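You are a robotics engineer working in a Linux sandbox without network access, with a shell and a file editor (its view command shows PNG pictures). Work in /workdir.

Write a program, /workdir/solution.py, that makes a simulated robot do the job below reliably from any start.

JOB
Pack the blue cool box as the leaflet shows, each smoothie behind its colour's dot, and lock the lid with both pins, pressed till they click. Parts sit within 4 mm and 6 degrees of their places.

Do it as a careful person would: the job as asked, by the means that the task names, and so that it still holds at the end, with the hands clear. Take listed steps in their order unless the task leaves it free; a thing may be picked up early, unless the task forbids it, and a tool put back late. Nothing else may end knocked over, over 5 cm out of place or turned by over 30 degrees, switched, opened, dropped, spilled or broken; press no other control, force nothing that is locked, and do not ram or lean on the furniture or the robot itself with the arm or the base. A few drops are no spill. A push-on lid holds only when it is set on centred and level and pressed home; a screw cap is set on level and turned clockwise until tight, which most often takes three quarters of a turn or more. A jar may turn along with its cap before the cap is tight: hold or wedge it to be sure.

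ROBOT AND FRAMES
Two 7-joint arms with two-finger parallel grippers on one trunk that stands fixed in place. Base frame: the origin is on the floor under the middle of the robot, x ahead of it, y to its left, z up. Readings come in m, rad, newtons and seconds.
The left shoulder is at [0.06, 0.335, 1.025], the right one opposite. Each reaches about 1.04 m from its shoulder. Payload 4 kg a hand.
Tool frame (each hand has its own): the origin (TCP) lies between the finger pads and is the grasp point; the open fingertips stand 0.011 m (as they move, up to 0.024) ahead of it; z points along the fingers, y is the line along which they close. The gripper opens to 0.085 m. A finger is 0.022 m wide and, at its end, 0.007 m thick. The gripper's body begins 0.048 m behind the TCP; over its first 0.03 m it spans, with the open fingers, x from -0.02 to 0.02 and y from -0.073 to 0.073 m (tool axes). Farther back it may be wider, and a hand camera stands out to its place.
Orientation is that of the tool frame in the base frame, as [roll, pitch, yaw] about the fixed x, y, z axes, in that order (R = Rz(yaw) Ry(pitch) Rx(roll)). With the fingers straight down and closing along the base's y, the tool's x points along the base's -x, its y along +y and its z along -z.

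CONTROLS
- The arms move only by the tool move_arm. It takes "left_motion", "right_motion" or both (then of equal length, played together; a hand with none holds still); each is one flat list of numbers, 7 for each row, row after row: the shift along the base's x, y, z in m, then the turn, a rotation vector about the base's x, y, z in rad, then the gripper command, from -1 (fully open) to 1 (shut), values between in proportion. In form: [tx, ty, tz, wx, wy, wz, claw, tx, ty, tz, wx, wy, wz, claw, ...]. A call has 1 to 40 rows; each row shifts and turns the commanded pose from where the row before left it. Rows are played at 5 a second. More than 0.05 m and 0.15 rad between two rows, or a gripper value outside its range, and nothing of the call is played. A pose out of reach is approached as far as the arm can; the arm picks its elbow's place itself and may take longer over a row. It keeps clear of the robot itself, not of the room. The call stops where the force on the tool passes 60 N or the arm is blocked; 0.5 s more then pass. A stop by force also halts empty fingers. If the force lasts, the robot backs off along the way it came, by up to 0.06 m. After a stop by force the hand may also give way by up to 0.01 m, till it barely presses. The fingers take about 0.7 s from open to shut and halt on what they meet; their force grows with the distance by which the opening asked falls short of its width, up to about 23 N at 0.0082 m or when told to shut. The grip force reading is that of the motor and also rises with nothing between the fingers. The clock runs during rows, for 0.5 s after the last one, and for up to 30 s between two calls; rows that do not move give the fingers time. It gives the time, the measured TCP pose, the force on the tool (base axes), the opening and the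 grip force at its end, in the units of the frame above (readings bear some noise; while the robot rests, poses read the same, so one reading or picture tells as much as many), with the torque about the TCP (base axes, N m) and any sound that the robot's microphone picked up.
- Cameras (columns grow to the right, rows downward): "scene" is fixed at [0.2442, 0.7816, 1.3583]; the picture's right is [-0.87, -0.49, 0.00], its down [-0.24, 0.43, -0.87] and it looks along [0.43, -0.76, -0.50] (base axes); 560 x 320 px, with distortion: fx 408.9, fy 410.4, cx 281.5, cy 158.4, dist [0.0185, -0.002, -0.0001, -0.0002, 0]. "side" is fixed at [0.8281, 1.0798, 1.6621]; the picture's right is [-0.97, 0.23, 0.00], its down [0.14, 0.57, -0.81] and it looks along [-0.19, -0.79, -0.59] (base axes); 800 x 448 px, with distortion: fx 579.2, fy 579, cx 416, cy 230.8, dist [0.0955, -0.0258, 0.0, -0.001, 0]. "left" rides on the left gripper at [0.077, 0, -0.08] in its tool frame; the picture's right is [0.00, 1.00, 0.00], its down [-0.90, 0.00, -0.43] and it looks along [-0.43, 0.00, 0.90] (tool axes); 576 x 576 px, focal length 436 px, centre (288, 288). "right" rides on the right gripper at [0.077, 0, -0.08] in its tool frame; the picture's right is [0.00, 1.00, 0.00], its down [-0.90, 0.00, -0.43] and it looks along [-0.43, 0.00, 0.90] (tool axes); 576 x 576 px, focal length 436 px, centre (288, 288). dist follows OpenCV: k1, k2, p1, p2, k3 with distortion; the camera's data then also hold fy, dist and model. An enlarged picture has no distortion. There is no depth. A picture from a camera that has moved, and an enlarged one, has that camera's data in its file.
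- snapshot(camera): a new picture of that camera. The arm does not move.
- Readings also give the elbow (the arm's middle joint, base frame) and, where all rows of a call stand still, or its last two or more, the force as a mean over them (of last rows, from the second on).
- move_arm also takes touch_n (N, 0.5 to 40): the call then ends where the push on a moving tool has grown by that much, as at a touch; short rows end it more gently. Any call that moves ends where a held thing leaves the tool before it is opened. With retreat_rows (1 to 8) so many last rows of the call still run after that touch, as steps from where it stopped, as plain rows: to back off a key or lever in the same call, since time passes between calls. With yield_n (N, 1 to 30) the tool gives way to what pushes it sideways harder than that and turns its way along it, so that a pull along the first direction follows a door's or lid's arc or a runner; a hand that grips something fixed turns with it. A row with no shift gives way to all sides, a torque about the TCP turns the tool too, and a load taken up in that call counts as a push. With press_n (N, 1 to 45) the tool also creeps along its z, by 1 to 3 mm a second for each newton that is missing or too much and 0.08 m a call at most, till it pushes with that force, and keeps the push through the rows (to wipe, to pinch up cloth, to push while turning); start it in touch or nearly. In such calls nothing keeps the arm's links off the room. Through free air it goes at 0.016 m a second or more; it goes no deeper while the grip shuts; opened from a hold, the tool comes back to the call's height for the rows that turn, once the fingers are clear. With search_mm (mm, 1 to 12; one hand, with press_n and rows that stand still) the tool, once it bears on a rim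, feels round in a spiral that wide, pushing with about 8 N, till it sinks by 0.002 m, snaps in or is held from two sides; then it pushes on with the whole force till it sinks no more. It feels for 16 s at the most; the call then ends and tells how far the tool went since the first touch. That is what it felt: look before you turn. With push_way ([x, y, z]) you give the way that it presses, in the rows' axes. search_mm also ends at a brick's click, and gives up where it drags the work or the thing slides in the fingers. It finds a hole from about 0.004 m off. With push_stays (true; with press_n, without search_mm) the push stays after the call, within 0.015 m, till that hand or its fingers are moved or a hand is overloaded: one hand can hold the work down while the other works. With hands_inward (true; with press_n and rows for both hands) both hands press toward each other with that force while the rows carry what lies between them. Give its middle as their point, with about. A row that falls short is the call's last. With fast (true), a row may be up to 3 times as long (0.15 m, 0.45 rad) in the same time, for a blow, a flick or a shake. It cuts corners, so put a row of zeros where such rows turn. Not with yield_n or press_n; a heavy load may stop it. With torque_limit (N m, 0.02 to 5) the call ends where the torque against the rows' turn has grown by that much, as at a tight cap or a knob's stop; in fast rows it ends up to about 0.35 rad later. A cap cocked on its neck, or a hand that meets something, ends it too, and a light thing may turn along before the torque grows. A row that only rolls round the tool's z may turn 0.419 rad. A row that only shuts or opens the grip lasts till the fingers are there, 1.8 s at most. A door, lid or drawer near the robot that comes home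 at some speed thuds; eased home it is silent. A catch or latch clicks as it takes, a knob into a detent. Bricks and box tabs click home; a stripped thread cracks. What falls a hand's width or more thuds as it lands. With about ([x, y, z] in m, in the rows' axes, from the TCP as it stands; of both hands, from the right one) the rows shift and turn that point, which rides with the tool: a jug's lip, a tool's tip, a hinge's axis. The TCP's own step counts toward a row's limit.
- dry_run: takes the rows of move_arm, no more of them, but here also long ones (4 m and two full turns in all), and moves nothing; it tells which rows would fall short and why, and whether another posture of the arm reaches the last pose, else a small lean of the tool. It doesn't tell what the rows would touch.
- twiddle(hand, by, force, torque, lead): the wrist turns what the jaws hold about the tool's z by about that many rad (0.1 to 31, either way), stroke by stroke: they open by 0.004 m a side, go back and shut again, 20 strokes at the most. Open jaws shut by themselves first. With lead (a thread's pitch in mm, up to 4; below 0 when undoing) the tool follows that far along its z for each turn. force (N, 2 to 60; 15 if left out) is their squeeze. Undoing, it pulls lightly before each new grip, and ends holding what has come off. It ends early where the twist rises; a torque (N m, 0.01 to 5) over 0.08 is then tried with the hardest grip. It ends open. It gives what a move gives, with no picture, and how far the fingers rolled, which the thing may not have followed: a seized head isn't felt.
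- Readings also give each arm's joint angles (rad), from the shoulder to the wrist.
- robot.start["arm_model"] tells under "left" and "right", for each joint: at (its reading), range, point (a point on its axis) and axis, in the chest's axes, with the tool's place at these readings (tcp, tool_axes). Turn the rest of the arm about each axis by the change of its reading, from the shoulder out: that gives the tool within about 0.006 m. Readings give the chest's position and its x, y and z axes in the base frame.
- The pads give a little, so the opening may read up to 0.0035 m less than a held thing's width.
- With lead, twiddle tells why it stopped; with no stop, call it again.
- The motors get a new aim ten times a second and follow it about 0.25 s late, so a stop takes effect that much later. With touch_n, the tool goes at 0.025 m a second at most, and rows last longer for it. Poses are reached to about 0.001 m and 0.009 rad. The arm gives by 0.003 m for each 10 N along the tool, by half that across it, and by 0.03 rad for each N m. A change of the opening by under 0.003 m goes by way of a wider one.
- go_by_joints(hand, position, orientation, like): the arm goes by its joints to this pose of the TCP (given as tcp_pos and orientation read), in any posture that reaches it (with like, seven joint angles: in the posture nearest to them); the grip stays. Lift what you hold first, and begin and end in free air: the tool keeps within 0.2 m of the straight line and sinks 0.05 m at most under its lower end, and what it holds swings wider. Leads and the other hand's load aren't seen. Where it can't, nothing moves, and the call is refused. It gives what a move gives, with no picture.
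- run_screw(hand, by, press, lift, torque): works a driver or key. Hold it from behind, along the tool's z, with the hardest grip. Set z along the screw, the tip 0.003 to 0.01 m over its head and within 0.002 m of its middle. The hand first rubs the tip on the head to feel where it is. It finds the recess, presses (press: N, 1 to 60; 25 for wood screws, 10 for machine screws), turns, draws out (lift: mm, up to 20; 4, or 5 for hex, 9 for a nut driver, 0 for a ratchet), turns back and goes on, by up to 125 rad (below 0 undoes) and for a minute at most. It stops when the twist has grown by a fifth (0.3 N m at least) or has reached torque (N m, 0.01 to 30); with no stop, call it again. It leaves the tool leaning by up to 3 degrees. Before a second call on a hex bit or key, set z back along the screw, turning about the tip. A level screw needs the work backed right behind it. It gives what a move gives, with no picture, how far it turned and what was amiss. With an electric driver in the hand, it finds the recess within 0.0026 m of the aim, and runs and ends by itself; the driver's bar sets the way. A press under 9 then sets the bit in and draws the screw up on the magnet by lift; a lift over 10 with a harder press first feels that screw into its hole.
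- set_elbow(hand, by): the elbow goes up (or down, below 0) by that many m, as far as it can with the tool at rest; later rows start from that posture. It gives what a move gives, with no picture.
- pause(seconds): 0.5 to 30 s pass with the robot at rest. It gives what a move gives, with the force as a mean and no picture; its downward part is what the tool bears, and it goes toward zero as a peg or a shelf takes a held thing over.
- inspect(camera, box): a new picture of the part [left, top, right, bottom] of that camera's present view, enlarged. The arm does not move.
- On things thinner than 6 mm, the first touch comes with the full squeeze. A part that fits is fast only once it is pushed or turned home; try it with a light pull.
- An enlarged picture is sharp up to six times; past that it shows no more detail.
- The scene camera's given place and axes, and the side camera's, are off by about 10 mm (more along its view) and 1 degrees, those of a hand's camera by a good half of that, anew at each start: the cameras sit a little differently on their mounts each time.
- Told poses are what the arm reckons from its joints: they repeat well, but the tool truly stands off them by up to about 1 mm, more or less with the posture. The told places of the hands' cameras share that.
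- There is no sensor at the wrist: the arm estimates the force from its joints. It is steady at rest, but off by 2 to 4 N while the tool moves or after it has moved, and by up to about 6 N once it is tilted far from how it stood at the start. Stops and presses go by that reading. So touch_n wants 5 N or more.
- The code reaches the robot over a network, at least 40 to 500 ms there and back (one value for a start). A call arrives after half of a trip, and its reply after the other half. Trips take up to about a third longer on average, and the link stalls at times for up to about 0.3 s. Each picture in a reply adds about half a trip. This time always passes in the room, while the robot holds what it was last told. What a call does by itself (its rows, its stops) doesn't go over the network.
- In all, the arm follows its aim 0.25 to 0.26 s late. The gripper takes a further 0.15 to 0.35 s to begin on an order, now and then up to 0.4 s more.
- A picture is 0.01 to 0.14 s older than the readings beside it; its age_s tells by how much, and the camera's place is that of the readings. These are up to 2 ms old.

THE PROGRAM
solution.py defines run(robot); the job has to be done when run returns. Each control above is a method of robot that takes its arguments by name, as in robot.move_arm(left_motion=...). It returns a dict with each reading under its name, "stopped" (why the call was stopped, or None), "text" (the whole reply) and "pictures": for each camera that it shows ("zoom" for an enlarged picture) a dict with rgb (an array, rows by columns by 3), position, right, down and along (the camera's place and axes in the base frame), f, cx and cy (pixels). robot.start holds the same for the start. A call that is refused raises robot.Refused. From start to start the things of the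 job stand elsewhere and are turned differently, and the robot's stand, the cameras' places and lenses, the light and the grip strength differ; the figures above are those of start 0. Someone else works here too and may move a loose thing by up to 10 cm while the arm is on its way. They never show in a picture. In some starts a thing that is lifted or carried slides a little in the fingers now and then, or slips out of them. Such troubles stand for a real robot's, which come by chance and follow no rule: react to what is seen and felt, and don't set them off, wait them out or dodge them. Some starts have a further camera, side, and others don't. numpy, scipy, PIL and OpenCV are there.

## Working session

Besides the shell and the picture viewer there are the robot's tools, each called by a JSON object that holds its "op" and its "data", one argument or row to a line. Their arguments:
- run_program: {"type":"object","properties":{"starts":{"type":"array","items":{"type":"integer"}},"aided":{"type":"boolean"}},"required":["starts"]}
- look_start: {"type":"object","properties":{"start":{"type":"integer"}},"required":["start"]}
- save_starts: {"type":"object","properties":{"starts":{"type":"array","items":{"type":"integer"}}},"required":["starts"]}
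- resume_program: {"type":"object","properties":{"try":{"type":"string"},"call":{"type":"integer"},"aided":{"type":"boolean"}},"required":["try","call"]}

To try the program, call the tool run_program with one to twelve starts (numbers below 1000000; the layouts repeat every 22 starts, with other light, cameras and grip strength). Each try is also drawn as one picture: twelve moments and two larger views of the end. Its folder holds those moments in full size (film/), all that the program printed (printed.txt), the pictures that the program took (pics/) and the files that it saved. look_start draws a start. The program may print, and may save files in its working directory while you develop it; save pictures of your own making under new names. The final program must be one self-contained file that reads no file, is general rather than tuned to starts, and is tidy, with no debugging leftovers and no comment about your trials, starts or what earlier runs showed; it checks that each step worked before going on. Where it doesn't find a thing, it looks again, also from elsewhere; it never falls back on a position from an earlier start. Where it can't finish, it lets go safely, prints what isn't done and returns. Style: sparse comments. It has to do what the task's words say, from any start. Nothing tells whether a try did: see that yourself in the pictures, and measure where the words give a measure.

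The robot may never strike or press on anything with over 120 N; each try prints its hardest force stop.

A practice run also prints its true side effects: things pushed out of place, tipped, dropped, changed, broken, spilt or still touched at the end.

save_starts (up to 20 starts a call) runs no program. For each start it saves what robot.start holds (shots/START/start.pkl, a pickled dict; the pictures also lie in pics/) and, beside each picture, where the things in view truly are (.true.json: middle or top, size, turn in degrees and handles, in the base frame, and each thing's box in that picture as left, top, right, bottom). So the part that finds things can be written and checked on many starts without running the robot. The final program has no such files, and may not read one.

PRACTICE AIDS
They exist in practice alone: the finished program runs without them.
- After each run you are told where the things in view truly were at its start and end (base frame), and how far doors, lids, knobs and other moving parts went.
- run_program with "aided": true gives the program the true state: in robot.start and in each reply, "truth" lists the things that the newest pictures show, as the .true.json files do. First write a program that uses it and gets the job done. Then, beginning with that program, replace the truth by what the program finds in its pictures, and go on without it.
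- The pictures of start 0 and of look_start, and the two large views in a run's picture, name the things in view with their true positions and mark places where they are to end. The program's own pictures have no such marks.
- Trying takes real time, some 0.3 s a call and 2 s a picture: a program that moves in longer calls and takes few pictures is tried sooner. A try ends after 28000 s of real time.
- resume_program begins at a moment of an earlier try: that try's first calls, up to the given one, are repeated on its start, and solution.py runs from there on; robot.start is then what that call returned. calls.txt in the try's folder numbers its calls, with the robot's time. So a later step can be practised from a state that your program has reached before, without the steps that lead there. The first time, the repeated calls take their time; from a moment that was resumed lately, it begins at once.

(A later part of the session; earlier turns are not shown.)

```bash
cd /workdir && ls && ls old runs | tail -60 && cat runs/021_start2051/printed.txt | tail -60
```

```text
dev
old
pics
runs
shots
solution.py
src
start0
013_start9
014_start12
014_start19
014_start22
014_start23
014_start24
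014_start25
014_start26
014_start27
015_start28
015_start29
015_start30
015_start31
015_start32
015_start33
015_start34
015_start35
015_start36
015_start37
015_start38
015_start39
016_start0
016_start10
016_start11
016_start16
016_start18
016_start2
016_start4
016_start7
017_start1
017_start11
017_start16
017_start18
017_start2
017_start3
017_start4
017_start7
018_start18
018_start3
019_start1050
019_start2051
019_start40
019_start41
019_start42
019_start43
019_start44
019_start45
019_start46
019_start47
019_start48
019_start49
020_start46
020_start52
020_start53
020_start54
020_start55
020_start56
020_start57
020_start58
021_start2051
   #47 r prise t 202.2 [0.6022, -0.0184, 0.7782] [2.97, -0.115, 0.023] F [-0.4, -5.8, 2.4] gap 0.0 {'touch_n': 12} 
   #48 pic15 right prise
   #49 r prise t 203.2 [0.6023, -0.0405, 0.786] [3.11, -0.129, 0.014] F [0.1, 1.1, -0.4] gap 0.0  
   #50 pic16 right prise
   #51 r prise t 204.8 [0.6028, -0.0407, 0.7865] [3.114, -0.129, 0.01] F [0.2, 1.0, 0.0] gap 0.0441  
   #52 pic17 right prise
   #53 r prise t 207.7 [0.6034, -0.0452, 0.7765] [3.117, -0.12, 0.014] F [0.3, 0.5, 0.6] gap 0.0441 {'touch_n': 6} ["stopped in row 8 (right hand): the force on the tool changed by as much as was asked; the commanded pose now lies on the row's line, as far along as the tool got"]
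   #54 pic18 right prise
   #55 r prise t 208.9 [0.6025, -0.0416, 0.7767] [3.098, -0.126, 0.007] F [0.4, -1.8, 0.0] gap 0.0441 {'touch_n': 12} 
   #56 pic19 right prise
   #57 r prise t 215.4 [0.6031, 0.0441, 0.8546] [-2.513, -0.098, -0.07] F [1.0, 1.1, -0.2] gap 0.0441 {'touch_n': 20} 
   #58 pic20 right prise
   #59 r prise t 216.3 [0.602, 0.0407, 0.8595] [-2.511, -0.098, -0.068] F [-0.1, 1.0, -0.4] gap 0.0441  
   #60 pic21 right prise
   #61 r prise t 218.8 [0.6033, 0.0182, 0.8356] [-2.511, -0.098, -0.068] F [1.0, 0.9, 0.5] gap 0.0441 {'touch_n': 10} 
   #62 pic22 right prise
   #63 r prise t 220.4 [0.6032, 0.0183, 0.8355] [-2.513, -0.098, -0.068] F [1.0, 1.2, 0.4] gap 0.0  
   #64 pic23 right prise
the fingers did not get the short divider; looking again.
   #65 l clear_hands t 221.5 [0.42, 0.2163, 1.1253] [-3.136, 0.518, 2.189] F [-0.4, -1.3, 0.4] gap 0.0853  
   #66 r clear_hands t 223.0 [0.6022, 0.0182, 0.9614] [-2.513, -0.098, -0.07] F [0.0, 1.6, -0.5] gap 0.0  
   #67 r clear_hands t 225.0 [0.6023, 0.0184, 0.9611] [-2.513, -0.096, -0.07] F [0.2, 1.3, -0.3] gap 0.0853  
   #68 pic24 left find_box
 TRACK find_box/follow_box [24] share 0.91 moved [-1.9  2.3 -0.2] [0.  0.  0.4] box [ 0.5884 -0.0169  0.7411]
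   #69 r is_seated t 226.3 [0.6023, 0.0184, 0.9612] [-2.513, -0.096, -0.068] F [0.5, 0.7, -0.4] gap 0.0853 {'hand': 'right', 'by': 0.020090991534305595} 
   #71 r is_seated t 228.5 [0.5642, -0.0588, 0.9636] [-2.932, -0.285, -0.639] F [-0.1, 0.4, -0.8] gap 0.0853  
   #72 pic25 right is_seated
   #74 r is_seated t 231.4 [0.5628, -0.0267, 0.964] [2.932, -0.281, 0.639] F [-0.9, 0.0, -0.6] gap 0.0853  
   #75 pic26 right is_seated
   #76 pic27 left is_seated/watch
 TRACK is_seated [25, 26, 27] share 0.00 moved [0. 0. 0.] [ 0.  0. -0.] short divider [ 0.589 -0.043  0.791] tilt 0.0 yaw 90.6 | err [  -7.3 -128.4  -13.4] true tilt 90 yaw 105.0
SEATED short divider False
   #78 r find/survey/post t 236.9 [0.42, -0.2583, 1.1238] [-3.136, 0.52, -2.18] F [0.7, 1.9, 0.4] gap 0.0853  
   #80 l find/survey t 239.9 [0.5577, 0.0846, 1.0276] [2.855, 0.079, 1.821] F [-0.4, -3.1, 1.8] gap 0.0853  
   #81 pic28 left find/survey
   #83 l find/survey t 243.8 [0.6615, -0.0013, 1.058] [-3.14, -0.295, -0.002] F [-1.7, -0.8, -0.1] gap 0.0853  
   #84 pic29 left find/survey
   #86 l find/survey t 247.9 [0.5546, -0.0844, 1.026] [-2.857, 0.068, -1.827] F [0.2, -0.7, 0.4] gap 0.0853  
   #87 pic30 left find/survey
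FIND [28, 29, 30] fallen 15.3s
 FOUND short divider [0.593 0.087 0.807] tilt 89.3 yaw 22.6 | err [-3.3  2.4  3. ] true tilt 90 yaw 105.0
 FOUND short divider [0.552 0.242 0.8  ] tilt 175.9 yaw -8.4 | err [ -61.7 -104.7   15.3] true tilt 3 yaw -97.0
NO GRIP short divider [0.593 0.087 0.807] tilt 89.3 yaw 22.6 | err [-3.3  2.4  3. ] true tilt 90 yaw 105.0
no hand can get at the short divider; looking again.
   #88 l clear_hands t 265.2 [0.5548, -0.0842, 1.0262] [-2.858, 0.068, -1.826] F [0.1, -1.4, -1.5] gap 0.0853  
   #89 r clear_hands t 266.1 [0.42, -0.258, 1.1236] [-3.136, 0.52, -2.178] F [0.1, 0.5, 0.1] gap 0.0853  
   #90 pic31 right find_box
 TRACK find_box/follow_box [31] share 0.97 moved [ 1.5 -1.4  0.5] [0. 0. 0.] box [ 0.59   -0.0183  0.7416]
   #91 l is_seated t 267.6 [0.5551, -0.0837, 1.0259] [-2.858, 0.068, -1.826] F [0.1, -0.3, -0.9] gap 0.0853 {'hand': 'left', 'by': 0.025534852510147803} 
   #93 l is_seated t 271.2 [0.5635, -0.0609, 0.9646] [-2.937, -0.277, -0.64] F [-1.6, -2.4, -2.3] gap 0.0853  
   #94 pic32 left is_seated
   #96 l is_seated t 274.1 [0.5632, -0.0309, 0.9647] [2.941, -0.286, 0.646] F [0.4, -1.9, -0.6] gap 0.0853  
   #97 pic33 left is_seated
   #98 pic34 right is_seated/watch
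 TRACK is_seated [32, 33, 34] share 0.00 moved [-0. -0.  0.] [0. 0. 0.] short divider [ 0.59  -0.045  0.791] tilt 0.0 yaw 90.7 | err [  -5.7 -129.8  -12.9] true tilt 90 yaw 105.0
SEATED short divider False
SKIPPED
The cool box is packed and both pins have clicked.
CPU 33.221791951
                                                                                                                                                                                                                                                                                                                                                                                                                                                                                                                                                                                                                                                                                                                                                                                                                                                                                                                                                                                                                                                                                                                                                                                                                                                                                                                                                                                                                                                                                                                                                                                                                                                                                                                                                                                                                                                                                                                                                                                                                                                                                                                                                                                                      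                                                                                                                                                                                                                                                                                                                                                                                              end
```

```bash
cd /workdir && diff -u old/src_020/e_job.py src/e_job.py; for f in a_geometry b_parts c_vision d_arm; do diff -q old/src_020/$f.py src/$f.py; done; cat dev/p2.py dev/res.py dev/mk.sh
```

```text
--- old/src_020/e_job.py	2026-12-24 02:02:58.909320482 +0000
+++ src/e_job.py	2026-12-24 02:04:49.390279221 +0000
@@ -31,6 +31,12 @@
     return T @ shift(0, 0, -distance)
 
 
+def prising(corner, facing, gap, angle, radius, slant):
+    """The tool pose with a fingertip's outer edge on a ray that rises from the foot of an end wall."""
+    tip = corner @ turn(x=-angle * DEG) @ shift(0, -radius, 0.001) @ turn(x=(angle + slant) * DEG)
+    return tip @ shift(0, -gap / 2 - 0.007, 0.001) @ backed(facing, fingertips(gap))
+
+
 class Job:
     def __init__(self, robot):
         self.left, self.right = self.arms = Arm(robot, 'left'), Arm(robot, 'right')
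@@ -403,6 +409,40 @@
             self.drag(part, self.way_out(part, place))
         self.forget_parts()
 
+    def prise(self, part):
+        """Tips a flat divider up against an end wall of the box, and catches it as it falls back."""
+        options = []
+        for arm, end, side in product(self.arms, (0, np.pi), (-1, 1)):
+            corner, facing = self.box @ turn(z=end) @ shift(side * 0.015, 0.108, FLOOR), tool(90 - 90 * side, 7)
+            cost = sum(arm.strain(prising(corner, facing, 0.044, angle, 0.1, 0.43 * angle)) for angle in (0, 84))
+            options.append((cost + 30 * abs(at(inv(corner), part.centre)).sum(), arm, corner, facing))
+        _, arm, corner, facing = min(options, key=lambda option: option[0])
+        self.employ(arm)
+        for gap, far, slant in (0, -at(inv(corner), part.corners)[:, 1].min(), -9), (0.044, 0.102, -2):
+            behind = prising(corner, facing, gap, 0, far + 0.004, slant)
+            arm.grip(gap)
+            if not gap:
+                self.go(arm, raised(behind, RIM))
+            arm.move(raised(behind, 0.015), raised(behind, -0.005), step=0.004, touch_n=6)
+            floor = arm.pose[2, 3] - behind[2, 3] + 0.001
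+            if floor > 0.003:
+                raise Trouble('the fingers met something in the box')
+            corner = raised(corner, floor)
+            arm.move(raised(behind, floor), prising(corner, facing, gap, 0, 0.1005, slant), step=0.005, touch_n=12)
+            if not gap:
+                arm.move(prising(corner, facing, 0.044, 5, 0.106, -2))
+        arm.move(*(prising(corner, facing, 0.044, a, 0.1005, 0.45 * a - 2) for a in range(0, 85, 3)), touch_n=20)
+        arm.move(backed(arm.pose, 0.006))
+        arm.move(prising(corner, facing, 0.044, 67, 0.088, 36), step=0.004, touch_n=10)
+        arm.grip(0)
+        if not 0.0012 < arm.gap < 0.008:
+            raise Trouble(f'the fingers did not get the {part.kind.name}')
+        R = inv(corner) @ part.pose
+        flat = shift(-at(inv(self.box), at(corner))[0] * np.sign(corner[0, 0]), -0.0515, 0.0015) @ frame(*np.round(R[:3, :3]).T)
+        held = inv(arm.pose) @ corner @ turn(x=-54 * DEG) @ flat @ shift(-part.kind.middle)
+        arm.held, arm.origin = Part(part.kind, shift(0, -held[1, 3], 0) @ held), None
+        arm.move(backed(arm.pose, HOVER), step=0.015)
+
     def pick(self, place):
         for _ in range(8):
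             parts = self.find(place.kind)
@@ -410,6 +450,10 @@
             choice = self.choose(place, [part for part in parts if part.stands or self.fumbles < patience])
             if choice is None and self.shoves >= 6:
                 break
+            if choice is None and self.is_over_box(parts[0]) and parts[0].centre[2] < self.table + FLOOR + 0.008:
+                self.shoves += 1
+                self.loose.remove(parts[0])
+                return self.prise(parts[0])
             if choice is None:
                 self.make_room(parts[0], place)
                 continue
DONE=0;COUNT=1;TRIES=2;LOOKS=[(0.64,-0.02)]

def _do(self):
    self.box=shift(WORKPLACE,.74)
    for arm in self.arms: arm.move(arm.drawn_in(raised(arm.pose,max(0,1.0-arm.pose[2,3]))))
    self.post(self.right)
    self.study_box(self.left,[tool(0,25),tool(-90,10),tool(90)],[],20)
    self.study_box(self.right,[tool(10,30),tool(90,10),tool(-90)],[],1)
    self.upsets=1
    for _ in range(DONE): self.packed.append(self.todo.pop(0))
    self.todo=self.todo[:COUNT]; LOOKOUTS[:]=LOOKS
    while self.todo:
        if not any(self.pack_next() for _ in range(TRIES)): return print('SKIPPED')
Job.do=_do
_run0=run
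def run(robot):
    robot.start=dict(robot.pause(seconds=.5),pictures={n:robot.snapshot(camera=n)['pictures'][n] for n in('left','right')})
    _run0(robot)
_play=Arm.play
def _pl(arm,rows,**k):
    r=_play(arm,rows,**k)
    if 'prise' in _where() and arm.pose[2,3]<.92: arm.look()
    return r
Arm.play=_pl
#!/bin/bash
cd /workdir; cat src/*.py $@ dev/wrap.py > solution.py; python3 -c "import ast;ast.parse(open('solution.py').read())"
```

```bash
cd /workdir && ls runs/021_start2051 runs/021_start2051/film runs/021_start2051/pics | head -90; cat dev/m.py; python3 dev/m.py 3 0.8 021_start2051:18,19,20,21,22,23
```

```text
runs/021_start2051:
calls.txt
film
film.png
log.pkl
pics
printed.txt
solution.py

runs/021_start2051/film:
00_0s.png
01_26s.png
02_38s.png
03_56s.png
04_71s.png
05_90s.png
06_108s.png
07_132s.png
08_159s.png
09_203s.png
10_229s.png
11_274s.png

runs/021_start2051/pics:
097_left.json
097_left.png
098_right.json
098_right.png
104_left.json
104_left.png
107_left.json
107_left.png
111_left.json
111_left.png
114_zoom.json
114_zoom.png
118_right.json
118_right.png
121_right.json
121_right.png
125_right.json
125_right.png
128_zoom.json
128_zoom.png
131_left.json
131_left.png
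135_left.json
135_left.png
138_left.json
138_left.png
146_right.json
146_right.png
148_right.json
148_right.png
150_right.json
150_right.png
153_right.json
153_right.png
155_right.json
155_right.png
157_right.json
157_right.png
159_right.json
159_right.png
162_right.json
162_right.png
164_right.json
164_right.png
166_right.json
166_right.png
168_right.json
168_right.png
172_left.json
172_left.png
177_right.json
177_right.png
180_right.json
180_right.png
181_zoom.json
181_zoom.png
186_left.json
186_left.png
190_left.json
190_left.png
193_left.json
193_left.png
197_right.json
197_right.png
201_left.json
201_left.png
# m.py cols scale RUN:i,j,k ... : montage over several runs
from u import *
import sys
ims=[]
for a in sys.argv[3:]:
    run,k=a.split(':'); log,_=load(run)
    for i in map(int,k.split(',')):
        im=(255*(cv2.imread(log[i]['file'])/255)**.8).astype(np.uint8); cv2.putText(im,f"{run[9:]}:{i} {log[i]['cam']} {log[i]['tag']}",(4,20),0,.7,(0,255,255),2); ims.append(im)
mont(ims,int(sys.argv[1]),sc=float(sys.argv[2]))
```

View /workdir/dev/a.png

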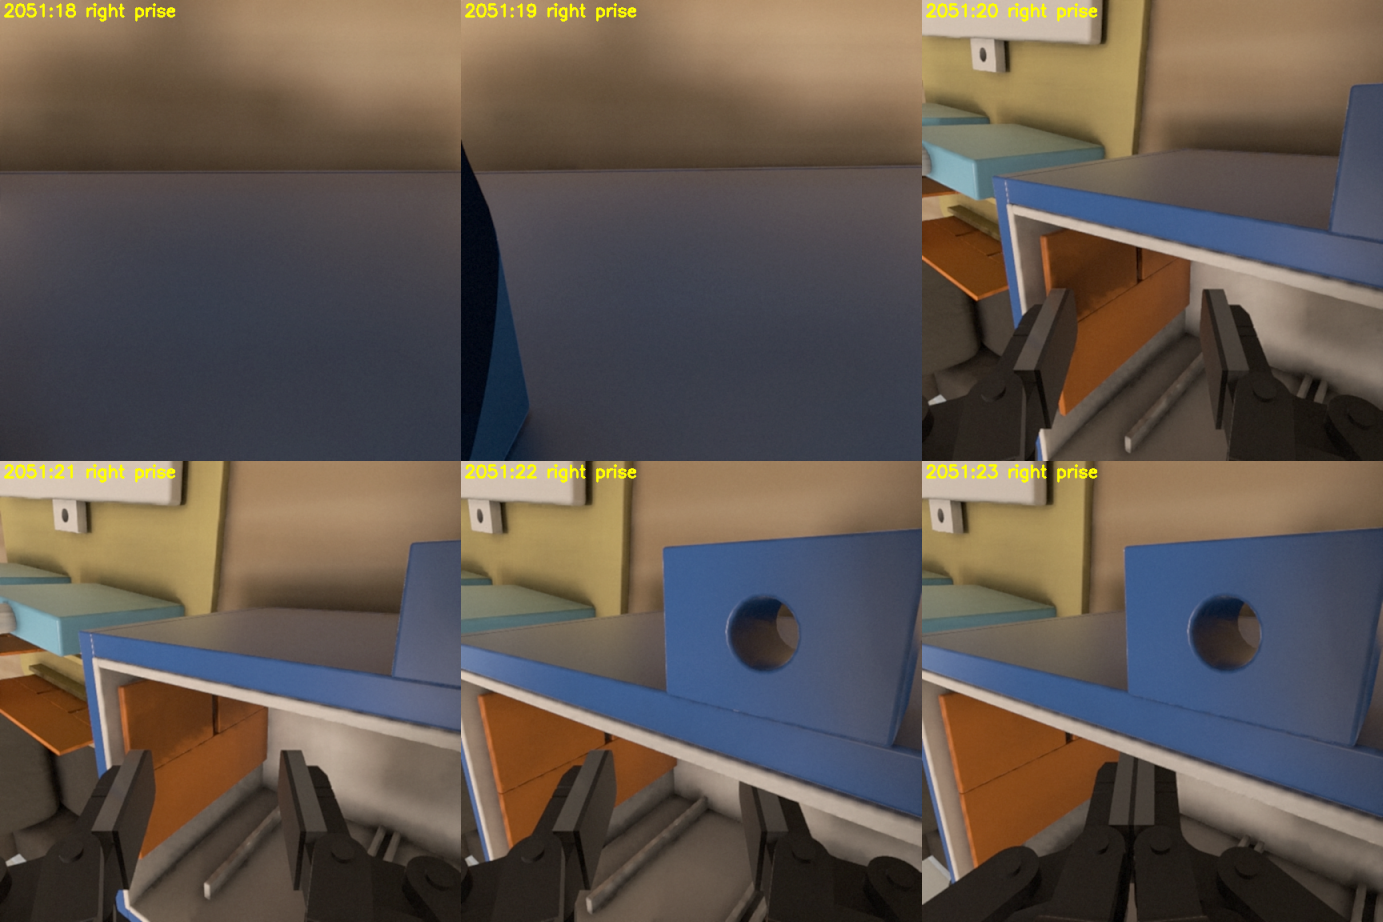

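```bash
cd /workdir && sed -n 1,412p src/e_job.py
```

```text
# The job

WORKPLACE, HALFWAY, SIDING = (0.585, -0.02), (0.66, -0.02), (0.745, -0.02)
LANE = solids(block((62.6, 235), 115.4, (0, 121.5)))
LOOKOUTS = [(0.67, 0.27), (0.67, -0.32), (0.64, -0.02), (0.84, -0.3), (0.72, 0.52), (0.82, 0.1)]
NEAR_EDGE = 0.57
HOVER = 0.06
LID_PLACE = Part(LID, shift(0, 0, RIM - 0.004))
ENTRY = {LID: 0.004, PIN: 0.021}
PROUD = {SHORT: 0.004, LONG: 0.005, LID: 0.003, PIN: 0.013}


def leaflet(smoothies):
    """The parts in their order and at their places in the box; smoothies are given from right to left."""
    across = turn(z=np.pi / 2)
    return [*(Part(SHORT, shift(0, s * CELL / 2, FLOOR) @ across) for s in (-1, 1)),
            Part(LONG, shift(0, 0, FLOOR)),
            *(Part(ICE, shift(0, s * POCKET, FLOOR) @ across) for s in (-1, 1)),
            *(Part(smoothies[k], shift(s * CELL / 2, (k - 1) * CELL, FLOOR)) for k in (2, 1, 0) for s in (-1, 1)),
            LID_PLACE,
            *(Part(PIN, shift(s * LUG, 0, 0.11)) for s in (-1, 1))]


def rolled(lean, roll):
    return tool(0, lean) @ turn(z=-roll * DEG)


def backed(T, distance):
    return T @ shift(0, 0, -distance)


def prising(corner, facing, gap, angle, radius, slant):
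    """The tool pose with a fingertip's outer edge on a ray that rises from the foot of an end wall."""
    tip = corner @ turn(x=-angle * DEG) @ shift(0, -radius, 0.001) @ turn(x=(angle + slant) * DEG)
    return tip @ shift(0, -gap / 2 - 0.007, 0.001) @ backed(facing, fingertips(gap))


class Job:
    def __init__(self, robot):
        self.left, self.right = self.arms = Arm(robot, 'left'), Arm(robot, 'right')
        self.left.other, self.right.other = self.right, self.left
        self.worker = self.left
        self.box = None
        self.todo = leaflet(SMOOTHIES)
        self.packed, self.loose, self.stands = [], [], []
        self.boards = {}
        self.upsets = self.fumbles = self.shoves = 0

    @property
    def table(self):
        return USUAL_TABLE if self.box is None else self.box[2, 3]

    @property
    def level(self):
        return self.table + 0.22

    @property
    def open_space(self):
        return np.r_[max(WORKPLACE, SIDING, key=lambda site: norm(site - at(self.box)[:2])), self.table]

    def box_is_at(self, site):
        return norm(site - at(self.box)[:2]) < 0.012 and abs(heading(self.box)) < 5 * DEG

    def is_over_box(self, part):
        return np.all(abs(at(inv(self.box), part.middle)[:2]) < (0.063, 0.116))

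    def is_packed(self, part):
        """True for a sighting that lies inside a packed part of its colour."""
        return any(within((part.centre + 0.012 * UP)[None], self.in_box(place).solids, 0.004)[0]
                   for place in self.packed if place.kind.colour == part.kind.colour)

    def in_box(self, place):
        return Part(place.kind, self.box @ place.pose)

    def obstacles(self, but=None):
        parts = [self.in_box(place) for place in self.packed] + [part for part in self.loose if part is not but]
        return np.vstack([self.box @ BOX, *self.stands, *(part.solids for part in parts)])

    def ground(self, part):
        """What the part lies on, and the boards where they stand higher than that."""
        foot = part.corners[:, 2].min()
        boards = self.boards.values() if foot < self.table + 0.0045 else ()
        return np.vstack([raised(solids(block(2000, 2000, (-100, -1))), foot), *boards])

    def forget_parts(self):
        self.loose = []
        self.upsets += 1

    def go(self, arm, goal):
        if not arm.travel(goal, self.level):
            raise Trouble(f'the {arm.name} arm cannot get to where it is needed')

    def looks(self, arm, point, distance, facings):
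        goals = (arm.drawn_in(arm.aimed(point, distance, facing)) for facing in facings)
        return [arm.look() for goal in goals if arm.travel(goal, self.level)]

    def looks_down(self, arm, point):
        return self.looks(arm, point, 0.38, [rolled(17, roll * arm.side) for roll in (105, 0, -105)])

    def post(self, arm):
        """Takes the arm aside, to where it watches the box."""
        goal = arm.aimed([*WORKPLACE, self.table + RIM + 0.02], 0.48, tool(125 * arm.side, -30))
        if norm(at(goal) - at(arm.pose)) > 0.015:
            self.go(arm, goal)

    def employ(self, arm):
        self.post(arm.other)
        self.worker = arm
        return arm

    def watch(self, arm):
        return arm.look(at(self.box, block(80, 120, (50, 200))))

    # The box

    def reference(self, play):
        """What shows where the box is: its rim, or the lid once that is on."""
        guess = box_guess(self.box, play)
        return guess._replace(edges=LID.edges, pose=self.box @ LID_PLACE.pose) if LID_PLACE in self.packed else guess

    def follow_box(self, views, reach):
        guess = self.reference(reach / MM)
        pose, share, _ = track(views, [guess], reach)[0]
        if share < 0.45:
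            return False
        self.box = pose @ inv(guess.pose) @ self.box
        return True

    def first_sighting(self):
        arm = self.left
        for x, y in [(0.78, 0.0)] * 2 + LOOKOUTS:
            views = self.looks(arm, [x, y, self.table + RIM], 0.34, [tool(-20, 40)])
            box = spot_box(views[0], self.table) if views else None
            if box is not None:
                facings = [tool(-65, 40) @ turn(z=20 * DEG), tool(5, 48) @ turn(z=-25 * DEG)]
                views += self.looks(arm, at(box, RIM * UP), 0.3, facings)
                self.box = calibrate(arm, [(box, views)], 20)
                if self.box is not None:
                    return self.box, views
        raise Trouble('the box was not found')

    def find_box(self, arm):
        """Where the box is seen nowhere, something may cover its rim; it is checked again before each use."""
        last = self.box
        if self.follow_box([arm.other.look()], 0.006):
            return
        for x, y in sorted(LOOKOUTS, key=lambda p: norm(p - at(last)[:2])):
            views = self.looks_down(arm, [x, y, self.table + RIM])
            if LID_PLACE in self.packed:
                lids = find_parts([LID], views, [x, y, self.table + RIM - 0.01], BOX[:0], False)
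                poses = [lid.pose @ turn(z=np.pi * (lid.pose[0, 0] < 0)) @ inv(LID_PLACE.pose) for lid in lids]
            else:
                poses = [spot_box(view, self.table) for view in views]
            for pose in poses:
                if pose is not None:
                    self.box = shift(at(pose)[:2], self.table) @ turn(z=heading(pose))
                    if self.follow_box(views, 0.012):
                        return
        self.box = last

    def slide_box(self, arm, site):
        """Slides the box by its front lug; at the workplace both hands reach straight down into it."""
        def look_at_box():
            if not self.follow_box([arm.look()], 0.016):
                raise Trouble('the box is not where it was')

        holds = [shift(-0.08, 0, 0.114) @ backed(tool(0, lean), 0.012) for lean in (25, 35, 45)]
        for _ in range(4):
            if self.box_is_at(site):
                return
            goal = shift(site, self.table)
            hold = min(holds, key=lambda G: arm.strain(self.box @ G, raised(self.box @ G, HOVER), goal @ G))
            self.go(arm, raised(self.box @ hold, HOVER))
            look_at_box()
            arm.grip(0.06)
            arm.move(raised(self.box @ hold, 0.035))
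            if not arm.move(self.box @ hold, step=0.005, touch_n=10):
                arm.move(backed(arm.pose, 0.003))
            arm.grip(0)
            if abs(arm.gap - 0.032) < 0.005:
                carried = inv(arm.pose) @ self.box
                arm.move(goal @ inv(carried), step=0.015)
                self.box = shift(at(arm.pose @ carried)[:2], self.table) @ turn(z=heading(arm.pose @ carried))
            arm.grip(0.06)
            arm.move(raised(arm.pose, HOVER))
            arm.grip(FULL_GAP)
            look_at_box()
        raise Trouble('the box could not be slid to where it is needed')

    def study_box(self, arm, facings, earlier, play):
        """Calibrates the arm's camera on the box at the workplace."""
        for _ in range(3):
            views = self.looks(arm, at(self.box, RIM * UP), 0.25, facings)
            self.post(arm)
            views.append(self.watch(arm))
            box = calibrate(arm, earlier + [(self.box, views)], play)
            if box is not None:
                self.box = box
                return
            self.find_box(self.employ(self.left))
            self.slide_box(self.left, WORKPLACE)
            self.employ(arm)
        raise Trouble(f'the pictures of the {arm.name} hand do not agree on the box')

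    def read_dots(self):
        """The smoothies in the order of the dots, from right to left."""
        views = [self.watch(arm) for arm in self.arms]
        patch = np.stack(np.mgrid[0:1, -16:17, 40:90], -1).reshape(-1, 3) * MM
        for facing in (tool(0, 70), tool(0, -10), None):
            scores = np.zeros((3, 3))
            for view, k, j in product(views, range(3), range(3)):
                face = np.sign(at(inv(self.box), at(view.pose))[0])
                points = at(self.box, patch + [face * 0.0626, (k - 1) * CELL, 0])
                scores[k, j] = max(scores[k, j], view.values(view.mask(SMOOTHIES[j].colour), points).mean())
            if len(set(scores.argmax(1))) == 3 and scores.max(1).min() > 0.04:
                return [SMOOTHIES[j] for j in scores.argmax(1)]
            if facing is not None:
                views += self.looks(self.employ(self.left), at(self.box, 0.07 * UP), 0.28, [facing])
        raise Trouble('the dots on the box could not be read')

    def set_up(self):
        for arm in (self.left, self.right):
            arm.move(shift([0.42, 0.33 * arm.side, 1.08] - at(arm.pose)) @ arm.pose, step=0.04)
        for _ in range(4):
            sighting = self.first_sighting()
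            try:
                self.slide_box(self.left, WORKPLACE)
                break
            except Trouble as trouble:
                print(f'{trouble}; looking again.')
        else:
            raise Trouble('the box could not be drawn near')
        self.study_box(self.left, [tool(0, 25), tool(-90, 10), tool(90)], [sighting], 20)
        self.study_box(self.right, [tool(10, 30), tool(90, 10), tool(-90)], [], 1)
        self.todo = leaflet(self.read_dots())

    # Finding and taking parts

    def survey(self, x, y):
        centre = np.array([x, y, self.table])
        if self.upsets:
            centre += at(turn(z=2.4 * self.upsets), [0.025, 0, 0])
        views = self.looks_down(self.employ(self.left if y > -0.1 else self.right), centre + 0.04 * UP)
        board = spot_rectangle(views[0], 'wood', (0.17, 0.14), self.table + 0.008) if views else None
        if board is not None:
            self.boards['left' if board[1, 3] > 0 else 'right'] = board @ BOARD
        missing = [place.kind for place in self.todo]
        for part in self.loose:
            missing.remove(part.kind)
        for part in find_parts(dict.fromkeys(missing), views, centre, self.obstacles(), self.upsets > 0):
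            if part.kind in missing and not self.is_packed(part):
                missing.remove(part.kind)
                self.loose.append(part)
                stands = np.vstack([BOX[:0], *self.stands])
                if part.kind.stand is not None and part.stands and not within(at(part.pose)[None], stands, 0.02)[0]:
                    self.stands.append(shift(at(part.pose)) @ turn(z=heading(part.pose)) @ part.kind.stand)

    def find(self, kind):
        """The loose parts of a kind; they are looked for on the side of the box first where they belong."""
        side = (0.6, -0.25 if kind.is_round else 0.2)
        wanted = 1 if self.loose else sum(place.kind is kind for place in self.todo)
        for x, y in sorted(LOOKOUTS, key=lambda p: norm(np.subtract(p, side))):
            if sum(part.kind is kind for part in self.loose) < wanted:
                self.survey(x, y)
        parts = [part for part in self.loose if part.kind is kind]
        if not parts:
            raise Trouble(f'no {kind.name} was found')
        return [part for part in parts if self.is_over_box(part)] or parts

    def next_place(self):
        """Among the smoothies, one that is astray in the box comes first and fallen ones come last."""
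        def rank(place):
            ranks = [0 if self.is_over_box(part) else 1 if part.stands else 2
                     for part in self.loose if part.kind is place.kind]
            return min(ranks, default=1)

        self.find(self.todo[0].kind)
        if self.todo[0].kind in SMOOTHIES:
            self.todo[:-3] = sorted(self.todo[:-3], key=rank)
        return self.todo[0]

    def seating(self, arm, hold, width, place):
        """The cost and the best turn of the place for putting in a part that the arm holds so."""
        options = [(np.inf, None)]
        contents = np.vstack([BOX, *(part.solids for part in self.packed)])
        for R in place.kind.turns if hold[2, 2] < -0.6 else ():
            T = shift(WORKPLACE, self.table) @ place.pose @ R @ hold
            cost = arm.strain(T, raised(T, ENTRY.get(place.kind, RIM - FLOOR) + 0.005))
            room = clearance(place.pose @ R @ hold @ hand(width + 0.008), contents) if cost < np.inf else -1
            if room > -0.002:
                options.append((cost + 200 * max(0, 0.003 - room), place.pose @ R))
        return min(options, key=lambda option: option[0])

    def grip_cost(self, arm, part, grip, place, obstacles):
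        T = part.pose @ grip.pose
        cost = arm.strain(T, backed(T, HOVER), raised(T, 0.02)) if T[2, 2] < -0.35 else np.inf
        room = clearance(T @ hand(grip.opening), obstacles) if cost < np.inf else -1
        if room < -0.002:
            return np.inf
        putting_in, _ = self.seating(arm, slanted(grip.pose, -grip.slant), grip.width, place)
        handing_over = 2 + 2 * grip.pose[2, 2] ** 2
        return cost + arm.doubt(T) + 150 * max(0, 0.003 - room) + min(putting_in, handing_over)

    def choose(self, place, parts):
        """The best arm, part and grip, or None where no hand gets at any of the parts."""
        best, least = None, np.inf
        for part, arm in product(parts, self.arms):
            obstacles = np.vstack([self.obstacles(part), self.ground(part)])
            far = norm(part.middle - arm.shoulder) + norm(part.middle - at(self.box))
            for grip in part.kind.grips:
                cost = far + grip.cost + (0 if part.stands else 0.06 * abs(grip.slant))
                if cost < least and arm.doubt(part.pose @ grip.pose) < 1.5:
                    cost += self.grip_cost(arm, part, grip, place, obstacles)
                    if cost < least:
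                        best, least = (arm, part, grip), cost
        return best

    def hover(self, arm, part, grip):
        around = np.vstack([self.obstacles(part), arm.other.solids])
        hovers = [backed(part.pose @ grip.pose, HOVER + extra) for extra in (0, 0.03, 0.06, 0.09)]
        goal = next((T for T in hovers if clearance(T @ hand(FULL_GAP), around) > 0.008), hovers[-1])
        return arm.travel(arm.drawn_in(goal), self.level)

    def reach_for(self, arm, part, grip):
        """Looks at the part once more from close by, and brings the open fingers round it."""
        if arm.other.held:
            part, match = refine([arm.look(), arm.other.look()], part, [3, 3, 3, 1, 1, 1], 0.006)
        else:
            part, match = refine([arm.look()], part, [5, 5, 0, 0, 0, 3], 0.008, [self.obstacles(part)])
        T = part.pose @ grip.pose
        if match.share < 0.3:
            arm.misses.append(T)
            raise Trouble(f'the {part.kind.name} is not where it was')
        arm.grip(grip.opening)
        arm.move(backed(T, 0.045))
        arm.move(T, step=0.005, touch_n=8)
        if norm(at(arm.pose) - at(T)) > 0.005:
            arm.misses.append(T)
            arm.move(backed(arm.pose, 0.04))
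            raise Trouble(f'the fingers met something at the {part.kind.name}')

    def take(self, arm, part, grip):
        self.reach_for(arm, part, grip)
        arm.grip(0)
        if not max(grip.width - 0.006, 0.0012) < arm.gap < grip.width + (4 + 0.3 * abs(grip.slant)) * MM:
            arm.misses.append(arm.pose)
            arm.grip(grip.opening)
            arm.move(backed(arm.pose, 0.04))
            raise Trouble(f'the fingers did not get the {part.kind.name}')
        arm.held = Part(part.kind, inv(slanted(grip.pose, -grip.slant)))
        arm.origin = None if arm.other.held else arm.pose

    def draw_nearer(self, arm, part, grip, pull):
        self.reach_for(arm, part, grip)
        arm.grip(grip.width + 0.007)
        arm.move(shift(pull) @ arm.pose, step=0.005, touch_n=20)
        arm.grip(grip.opening)
        arm.move(backed(arm.pose, HOVER))
        arm.grip(FULL_GAP)

    def way_out(self, part, place):
        """A level shift of the part: unblocked, toward the open, and best to where a hand gets at it."""
        obstacles = np.vstack([self.obstacles(), self.ground(part)])
        if self.is_over_box(part):
            goal, lengths = at(self.box), (0.005, 0.009, 0.014, 0.025)
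        else:
            goal, lengths = self.open_space, (0.025, 0.05, 0.09, 0.14)

        def cost(pull):
            room = min(clearance(shift(pull * k / 4) @ part.solids, obstacles) for k in range(5))
            return norm((part.centre + pull - goal)[:2]) - 20 * min(room, -0.003)

        pulls = [at(turn(z=way * DEG), [far, 0, 0]) for way in AROUND for far in lengths]
        pulls = [shift(pull) for pull in sorted(pulls, key=cost) if part.centre[0] + pull[0] > NEAR_EDGE - 0.02]
        return next((pull for pull in pulls[:30] if self.choose(place, [Part(part.kind, pull @ part.pose)])), pulls[0])

    def drag(self, part, pull):
        """Draws a lying part along under the shut fingertips."""
        obstacles, options = self.obstacles(), []
        for arm, yaw, lean in product(self.arms, AROUND, (0, 12, -12, 25, 40)):
            T = shift(part.centre) @ backed(tool(yaw, lean), fingertips(0))
            stages = [T, raised(T, HOVER), pull @ T]
            room = clearance(np.vstack([stage @ hand(0) for stage in stages]), obstacles)
            if room > -0.002 and arm.strain(*stages) < np.inf:
                options.append((arm.strain(*stages) + norm(arm.stretch(T)) - 50 * min(room, 0.01), arm, T))
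        if not options:
            raise Trouble(f'no hand can get at the {part.kind.name}')
        _, arm, T = min(options, key=lambda option: option[0])
        self.employ(arm).grip(0)
        self.go(arm, raised(T, HOVER))
        arm.move(raised(T, -0.01), step=0.005, touch_n=6)
        if within(at(arm.pose, [fingertips(0) * UP]), part.solids, 0.01)[0]:
            arm.move(pull @ arm.pose, step=0.005, press_n=7, push_way=[0, 0, -1])
        arm.move(raised(arm.pose, HOVER))
        self.clear_hands()

    def make_room(self, part, place):
        """Takes the box away from a part that no hand gets at, or else the part into the open."""
        self.fumbles = 0
        self.shoves += 1
        in_lane = {other for other in self.loose if clearance(self.box @ LANE, other.solids) < 0}
        if self.box_is_at(WORKPLACE) and not self.is_over_box(part) and in_lane <= {part}:
            for site in [HALFWAY, WORKPLACE] if in_lane else [SIDING]:
                self.slide_box(self.employ(self.left), site)
        else:
            self.loose.remove(part)
            self.drag(part, self.way_out(part, place))
        self.forget_parts()

    def prise(self, part):
```

```bash
cd /workdir && sed -n 445,900p src/e_job.py
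```

```text
    def pick(self, place):
        for _ in range(8):
            parts = self.find(place.kind)
            patience = 3 if self.is_over_box(parts[0]) else 2
            choice = self.choose(place, [part for part in parts if part.stands or self.fumbles < patience])
            if choice is None and self.shoves >= 6:
                break
            if choice is None and self.is_over_box(parts[0]) and parts[0].centre[2] < self.table + FLOOR + 0.008:
                self.shoves += 1
                self.loose.remove(parts[0])
                return self.prise(parts[0])
            if choice is None:
                self.make_room(parts[0], place)
                continue
            arm, part, grip = choice
            square = backed(part.pose @ slanted(grip.pose, -grip.slant), HOVER)
            pull = at(arm.drawn_in(square, 0.02)) - at(square)
            if not self.hover(self.employ(arm), part, grip):
                arm.misses += [part.pose @ grip.pose] * 2
            elif grip.slant and part.stands and norm(pull) > 0.015:
                self.draw_nearer(arm, part, grip, pull)
                self.loose.remove(part)
            else:
                self.fumbles += 1
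                self.take(arm, part, grip)
                self.fumbles = 0
                self.loose.remove(part)
                return self.lift(arm)
        raise Trouble(f'no hand can get at the {place.kind.name}')

    # Carrying parts and putting them in

    def lift(self, arm):
        """Takes a part that stands at the table's near edge inward as it rises."""
        inward = shift(0.045, 0, 0.035)
        if arm.load.middle[0] < NEAR_EDGE and clearance(inward @ arm.load.solids, self.obstacles()) > 0.008:
            arm.move(raised(arm.pose, 0.022), inward @ arm.pose, step=0.015)

    def carry(self, arm, goal):
        hanging = max(T[2, 3] - at(T, arm.held.corners)[:, 2].min() for T in (arm.pose, goal))
        swung = min(hanging + 0.03, norm(arm.held.corners).max())
        if not arm.travel(goal, heights(self.obstacles())[1] + 0.014 + swung, step=0.03):
            raise Trouble(f'the {arm.held.kind.name} could not be carried on')

    def measure(self, arm, views, others=()):
        """Finds how the part lies in the hand now: it may have slid, or swung round between the pads."""
        pads = arm.pose @ shift(0, 0, fingertips(arm.gap) - 0.008)
        guess = Guess(arm.held.kind.edges, arm.load.pose, pads, [3, 0.7, 5, 0.3, 2, 0.3], [self.obstacles()])
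        guess = likeliest(views, guess, slips(views, arm.load, pads), 0.01)
        (pose, share, _), *rest = track(views, [guess, *others], 0.01)
        if share < 0.22:
            raise Trouble(f'the {arm.held.kind.name} is not seen in the hand')
        arm.held = Part(arm.held.kind, inv(arm.pose) @ pose)
        return rest

    def measure_aloft(self, arm):
        self.measure(arm, [arm.look(), arm.other.look(arm.load.middle + block(90, 90, 90))])

    def hand_over(self, giver, place):
        """Gives the part to the other hand, which takes it in a better way."""
        taker, kind = giver.other, place.kind
        meeting = self.open_space + 0.24 * UP
        self.carry(giver, giver.drawn_in(shift(meeting - giver.load.middle) @ giver.pose))
        self.measure_aloft(giver)
        if self.seating(giver, inv(giver.held.pose), giver.gap, place)[1] is not None:
            return
        options = []
        for grip, lean in product(kind.grips, (-15, -35, 5)):
            pointing = (giver.held.pose @ grip.pose)[:3, 2]
            if abs(pointing[2]) < 0.8 and not grip.slant:
                y, z = unit(pointing - UP) * giver.side, -unit(pointing + UP)
                offer = shift(meeting) @ turn(y=lean * DEG) @ inv(frame(np.cross(y, z), y, z))
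                offer = offer @ shift(-giver.held.middle)
                part = Part(kind, offer @ giver.held.pose)
                cost = self.grip_cost(taker, part, grip, place, offer @ hand(giver.gap + 0.008))
                options.append((grip.cost + cost + giver.strain(offer), offer, grip))
        for cost, offer, grip in sorted(options, key=lambda option: option[0])[:6]:
            if cost < np.inf and giver.travel(offer, self.level, step=0.03) and self.hover(taker, giver.load, grip):
                self.take(taker, giver.load, grip)
                giver.let_go()
                giver.move(backed(giver.pose, 0.09), step=0.02)
                giver.grip(FULL_GAP)
                return self.measure_aloft(self.employ(taker))
        raise Trouble(f'the {kind.name} cannot be handed over')

    def over(self, arm, seat, height):
        """The tool pose that has the held part so high over its seat."""
        return raised(self.box @ seat, height) @ inv(arm.held.pose)

    def line_up(self, arm, seat, entry):
        """Holds the part over its seat and measures both; False where it lies otherwise in the hand than thought."""
        if not self.box_is_at(WORKPLACE):
            aside = shift(0.6, 0.33 * arm.side, self.table + entry + 0.03)
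            self.carry(arm, aside @ seat @ inv(arm.held.pose))
            self.slide_box(arm.other, WORKPLACE)
            self.employ(arm)
        before = arm.held
        self.carry(arm, self.over(arm, seat, entry + 0.014))
        reference = self.reference(1 if before.kind is LID else 3)._replace(covers=[arm.load.solids])
        box, = self.measure(arm, [arm.look(), self.watch(arm.other)], [reference])
        if box.share < 0.4:
            raise Trouble('the box is not where it was')
        self.box = box.pose @ inv(reference.pose) @ self.box
        return norm(arm.held.middle - before.middle) < 0.01 and tilt(inv(before.pose) @ arm.held.pose) < 8 * DEG

    def insert(self, arm, seat, entry, attempt):
        def left_to_go():
            return arm.pose[2, 3] - self.over(arm, seat, 0)[2, 3]

        arm.move(self.over(arm, seat, entry + 0.008))
        arm.move(self.over(arm, seat, entry + 0.003))
        arm.move(self.over(arm, seat, -0.003), step=0.005, touch_n=min(6 + attempt, 9))
        enough = 0.011 if arm.held.kind is PIN else 0.005
        if left_to_go() > enough and attempt:
            arm.play([np.zeros(6)] * 3, press_n=9, search_mm=3, push_way=[0, 0, -1])
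            arm.move(raised(arm.pose, 0.002))
            arm.move(raised(arm.pose, -left_to_go() - 0.003), step=0.005, touch_n=8)
        if left_to_go() > enough:
            arm.move(raised(arm.pose, entry + 0.01 - left_to_go()), step=0.015)
            return False
        arm.let_go()
        arm.move(raised(arm.pose, self.level - arm.pose[2, 3]), step=0.02)
        arm.grip(FULL_GAP)
        return True

    def bring(self, place):
        self.pick(place)
        entry = ENTRY.get(place.kind, RIM - FLOOR)
        for attempt in range(8):
            arm = self.worker
            _, seat = self.seating(arm, inv(arm.held.pose), arm.gap, place)
            if seat is None:
                self.hand_over(arm, place)
            elif self.line_up(arm, seat, entry) and self.insert(arm, seat, entry, attempt):
                return
        raise Trouble(f'the {place.kind.name} does not go in')

    def is_seated(self, place):
        arm, part = self.employ(self.worker), self.in_box(place)
        top = [*part.middle[:2], part.corners[:, 2].max()]
        views = self.looks(arm, top, 0.24, [rolled(20, roll) for roll in (-35, 35)]) + [self.watch(arm.other)]
        has_play = place.kind in SMOOTHIES
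        beside = [shift(at(turn(z=way * DEG), [0.008, 0, 0])) for way in AROUND if has_play]
        seen, match = refine(views, part, [3, 3, 5, 1, 1, 1], 0.008, [self.obstacles()], beside)
        off = at(inv(part.pose), seen.middle) - place.kind.middle
        wide, high = 0.004 if has_play else 0.006, PROUD.get(place.kind, 0.009)
        return match.share > 0.24 and norm(off[:2]) < wide and off[2] < high and tilt(seen.pose) < 6 * DEG

    def press(self, place):
        arm = self.worker
        head = self.box @ place.pose @ shift(0, 0, 0.036) @ backed(tool(0, 3), fingertips(0))
        arm.grip(0)
        self.go(arm, raised(head, 0.02))
        clicks = arm.clicks
        for force in (18, 26, 34):
            arm.move(raised(head, -0.014), step=0.002, touch_n=force)
            arm.move(raised(head, 0.012))
            if arm.clicks > clicks:
                break
        arm.move(raised(head, 0.07))
        arm.grip(FULL_GAP)
        return arm.clicks > clicks

    def clear_hands(self):
        """Sets down what is still held and lifts the hands."""
        for arm in sorted(self.arms, key=lambda arm: arm.held is not None):
            if arm.held:
                with suppress(Trouble):
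                    self.carry_back(arm)
            if arm.held:
                with suppress(Trouble):
                    height = arm.load.corners[:, 2].min() - self.table
                    arm.move(raised(arm.pose, -height - 0.004), step=0.005, touch_n=7)
                arm.let_go()
            if arm.pose[2, 3] < self.level:
                arm.move(arm.drawn_in(raised(arm.pose, self.level - arm.pose[2, 3])))
            arm.grip(FULL_GAP)

    def carry_back(self, arm):
        """Holds the part over where it came from, or else over the open table."""
        goal = arm.origin
        if goal is None:
            foot = np.r_[arm.load.middle[:2], arm.load.corners[:, 2].min()]
            goal = shift(self.open_space - foot) @ arm.pose
        self.post(arm.other)
        self.carry(arm, arm.drawn_in(raised(goal, HOVER)))

    def pack_next(self):
        """One attempt at the next part; True if it is in its place after that."""
        clicks = sum(arm.clicks for arm in self.arms)
        try:
            self.bring(self.next_place())
        except Trouble as trouble:
            print(f'{trouble}; looking again.')
            self.clear_hands()
            self.forget_parts()
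            self.find_box(self.employ(self.worker))
        place = self.todo[0]
        if not self.is_seated(place):
            self.forget_parts()
            return False
        if place.kind is PIN and clicks == sum(arm.clicks for arm in self.arms) and not self.press(place):
            raise Trouble('a pin is in its hole but did not click')
        self.packed.append(self.todo.pop(0))
        self.shoves = 0
        if not all(part.stands for part in self.loose):
            self.forget_parts()
        return True

    def do(self):
        self.set_up()
        while self.todo:
            if not any(self.pack_next() for _ in range(8)):
                raise Trouble(f'the {self.todo[0].kind.name} could not be put in its place')
        self.post(self.worker)


def run(robot):
    job = Job(robot)
    try:
        job.do()
        print('The cool box is packed and both pins have clicked.')
    except (Trouble, robot.Refused) as trouble:
        job.clear_hands()
        print(f'Stopped: {trouble}. Not done: {", ".join(place.kind.name for place in job.todo)}.')
```

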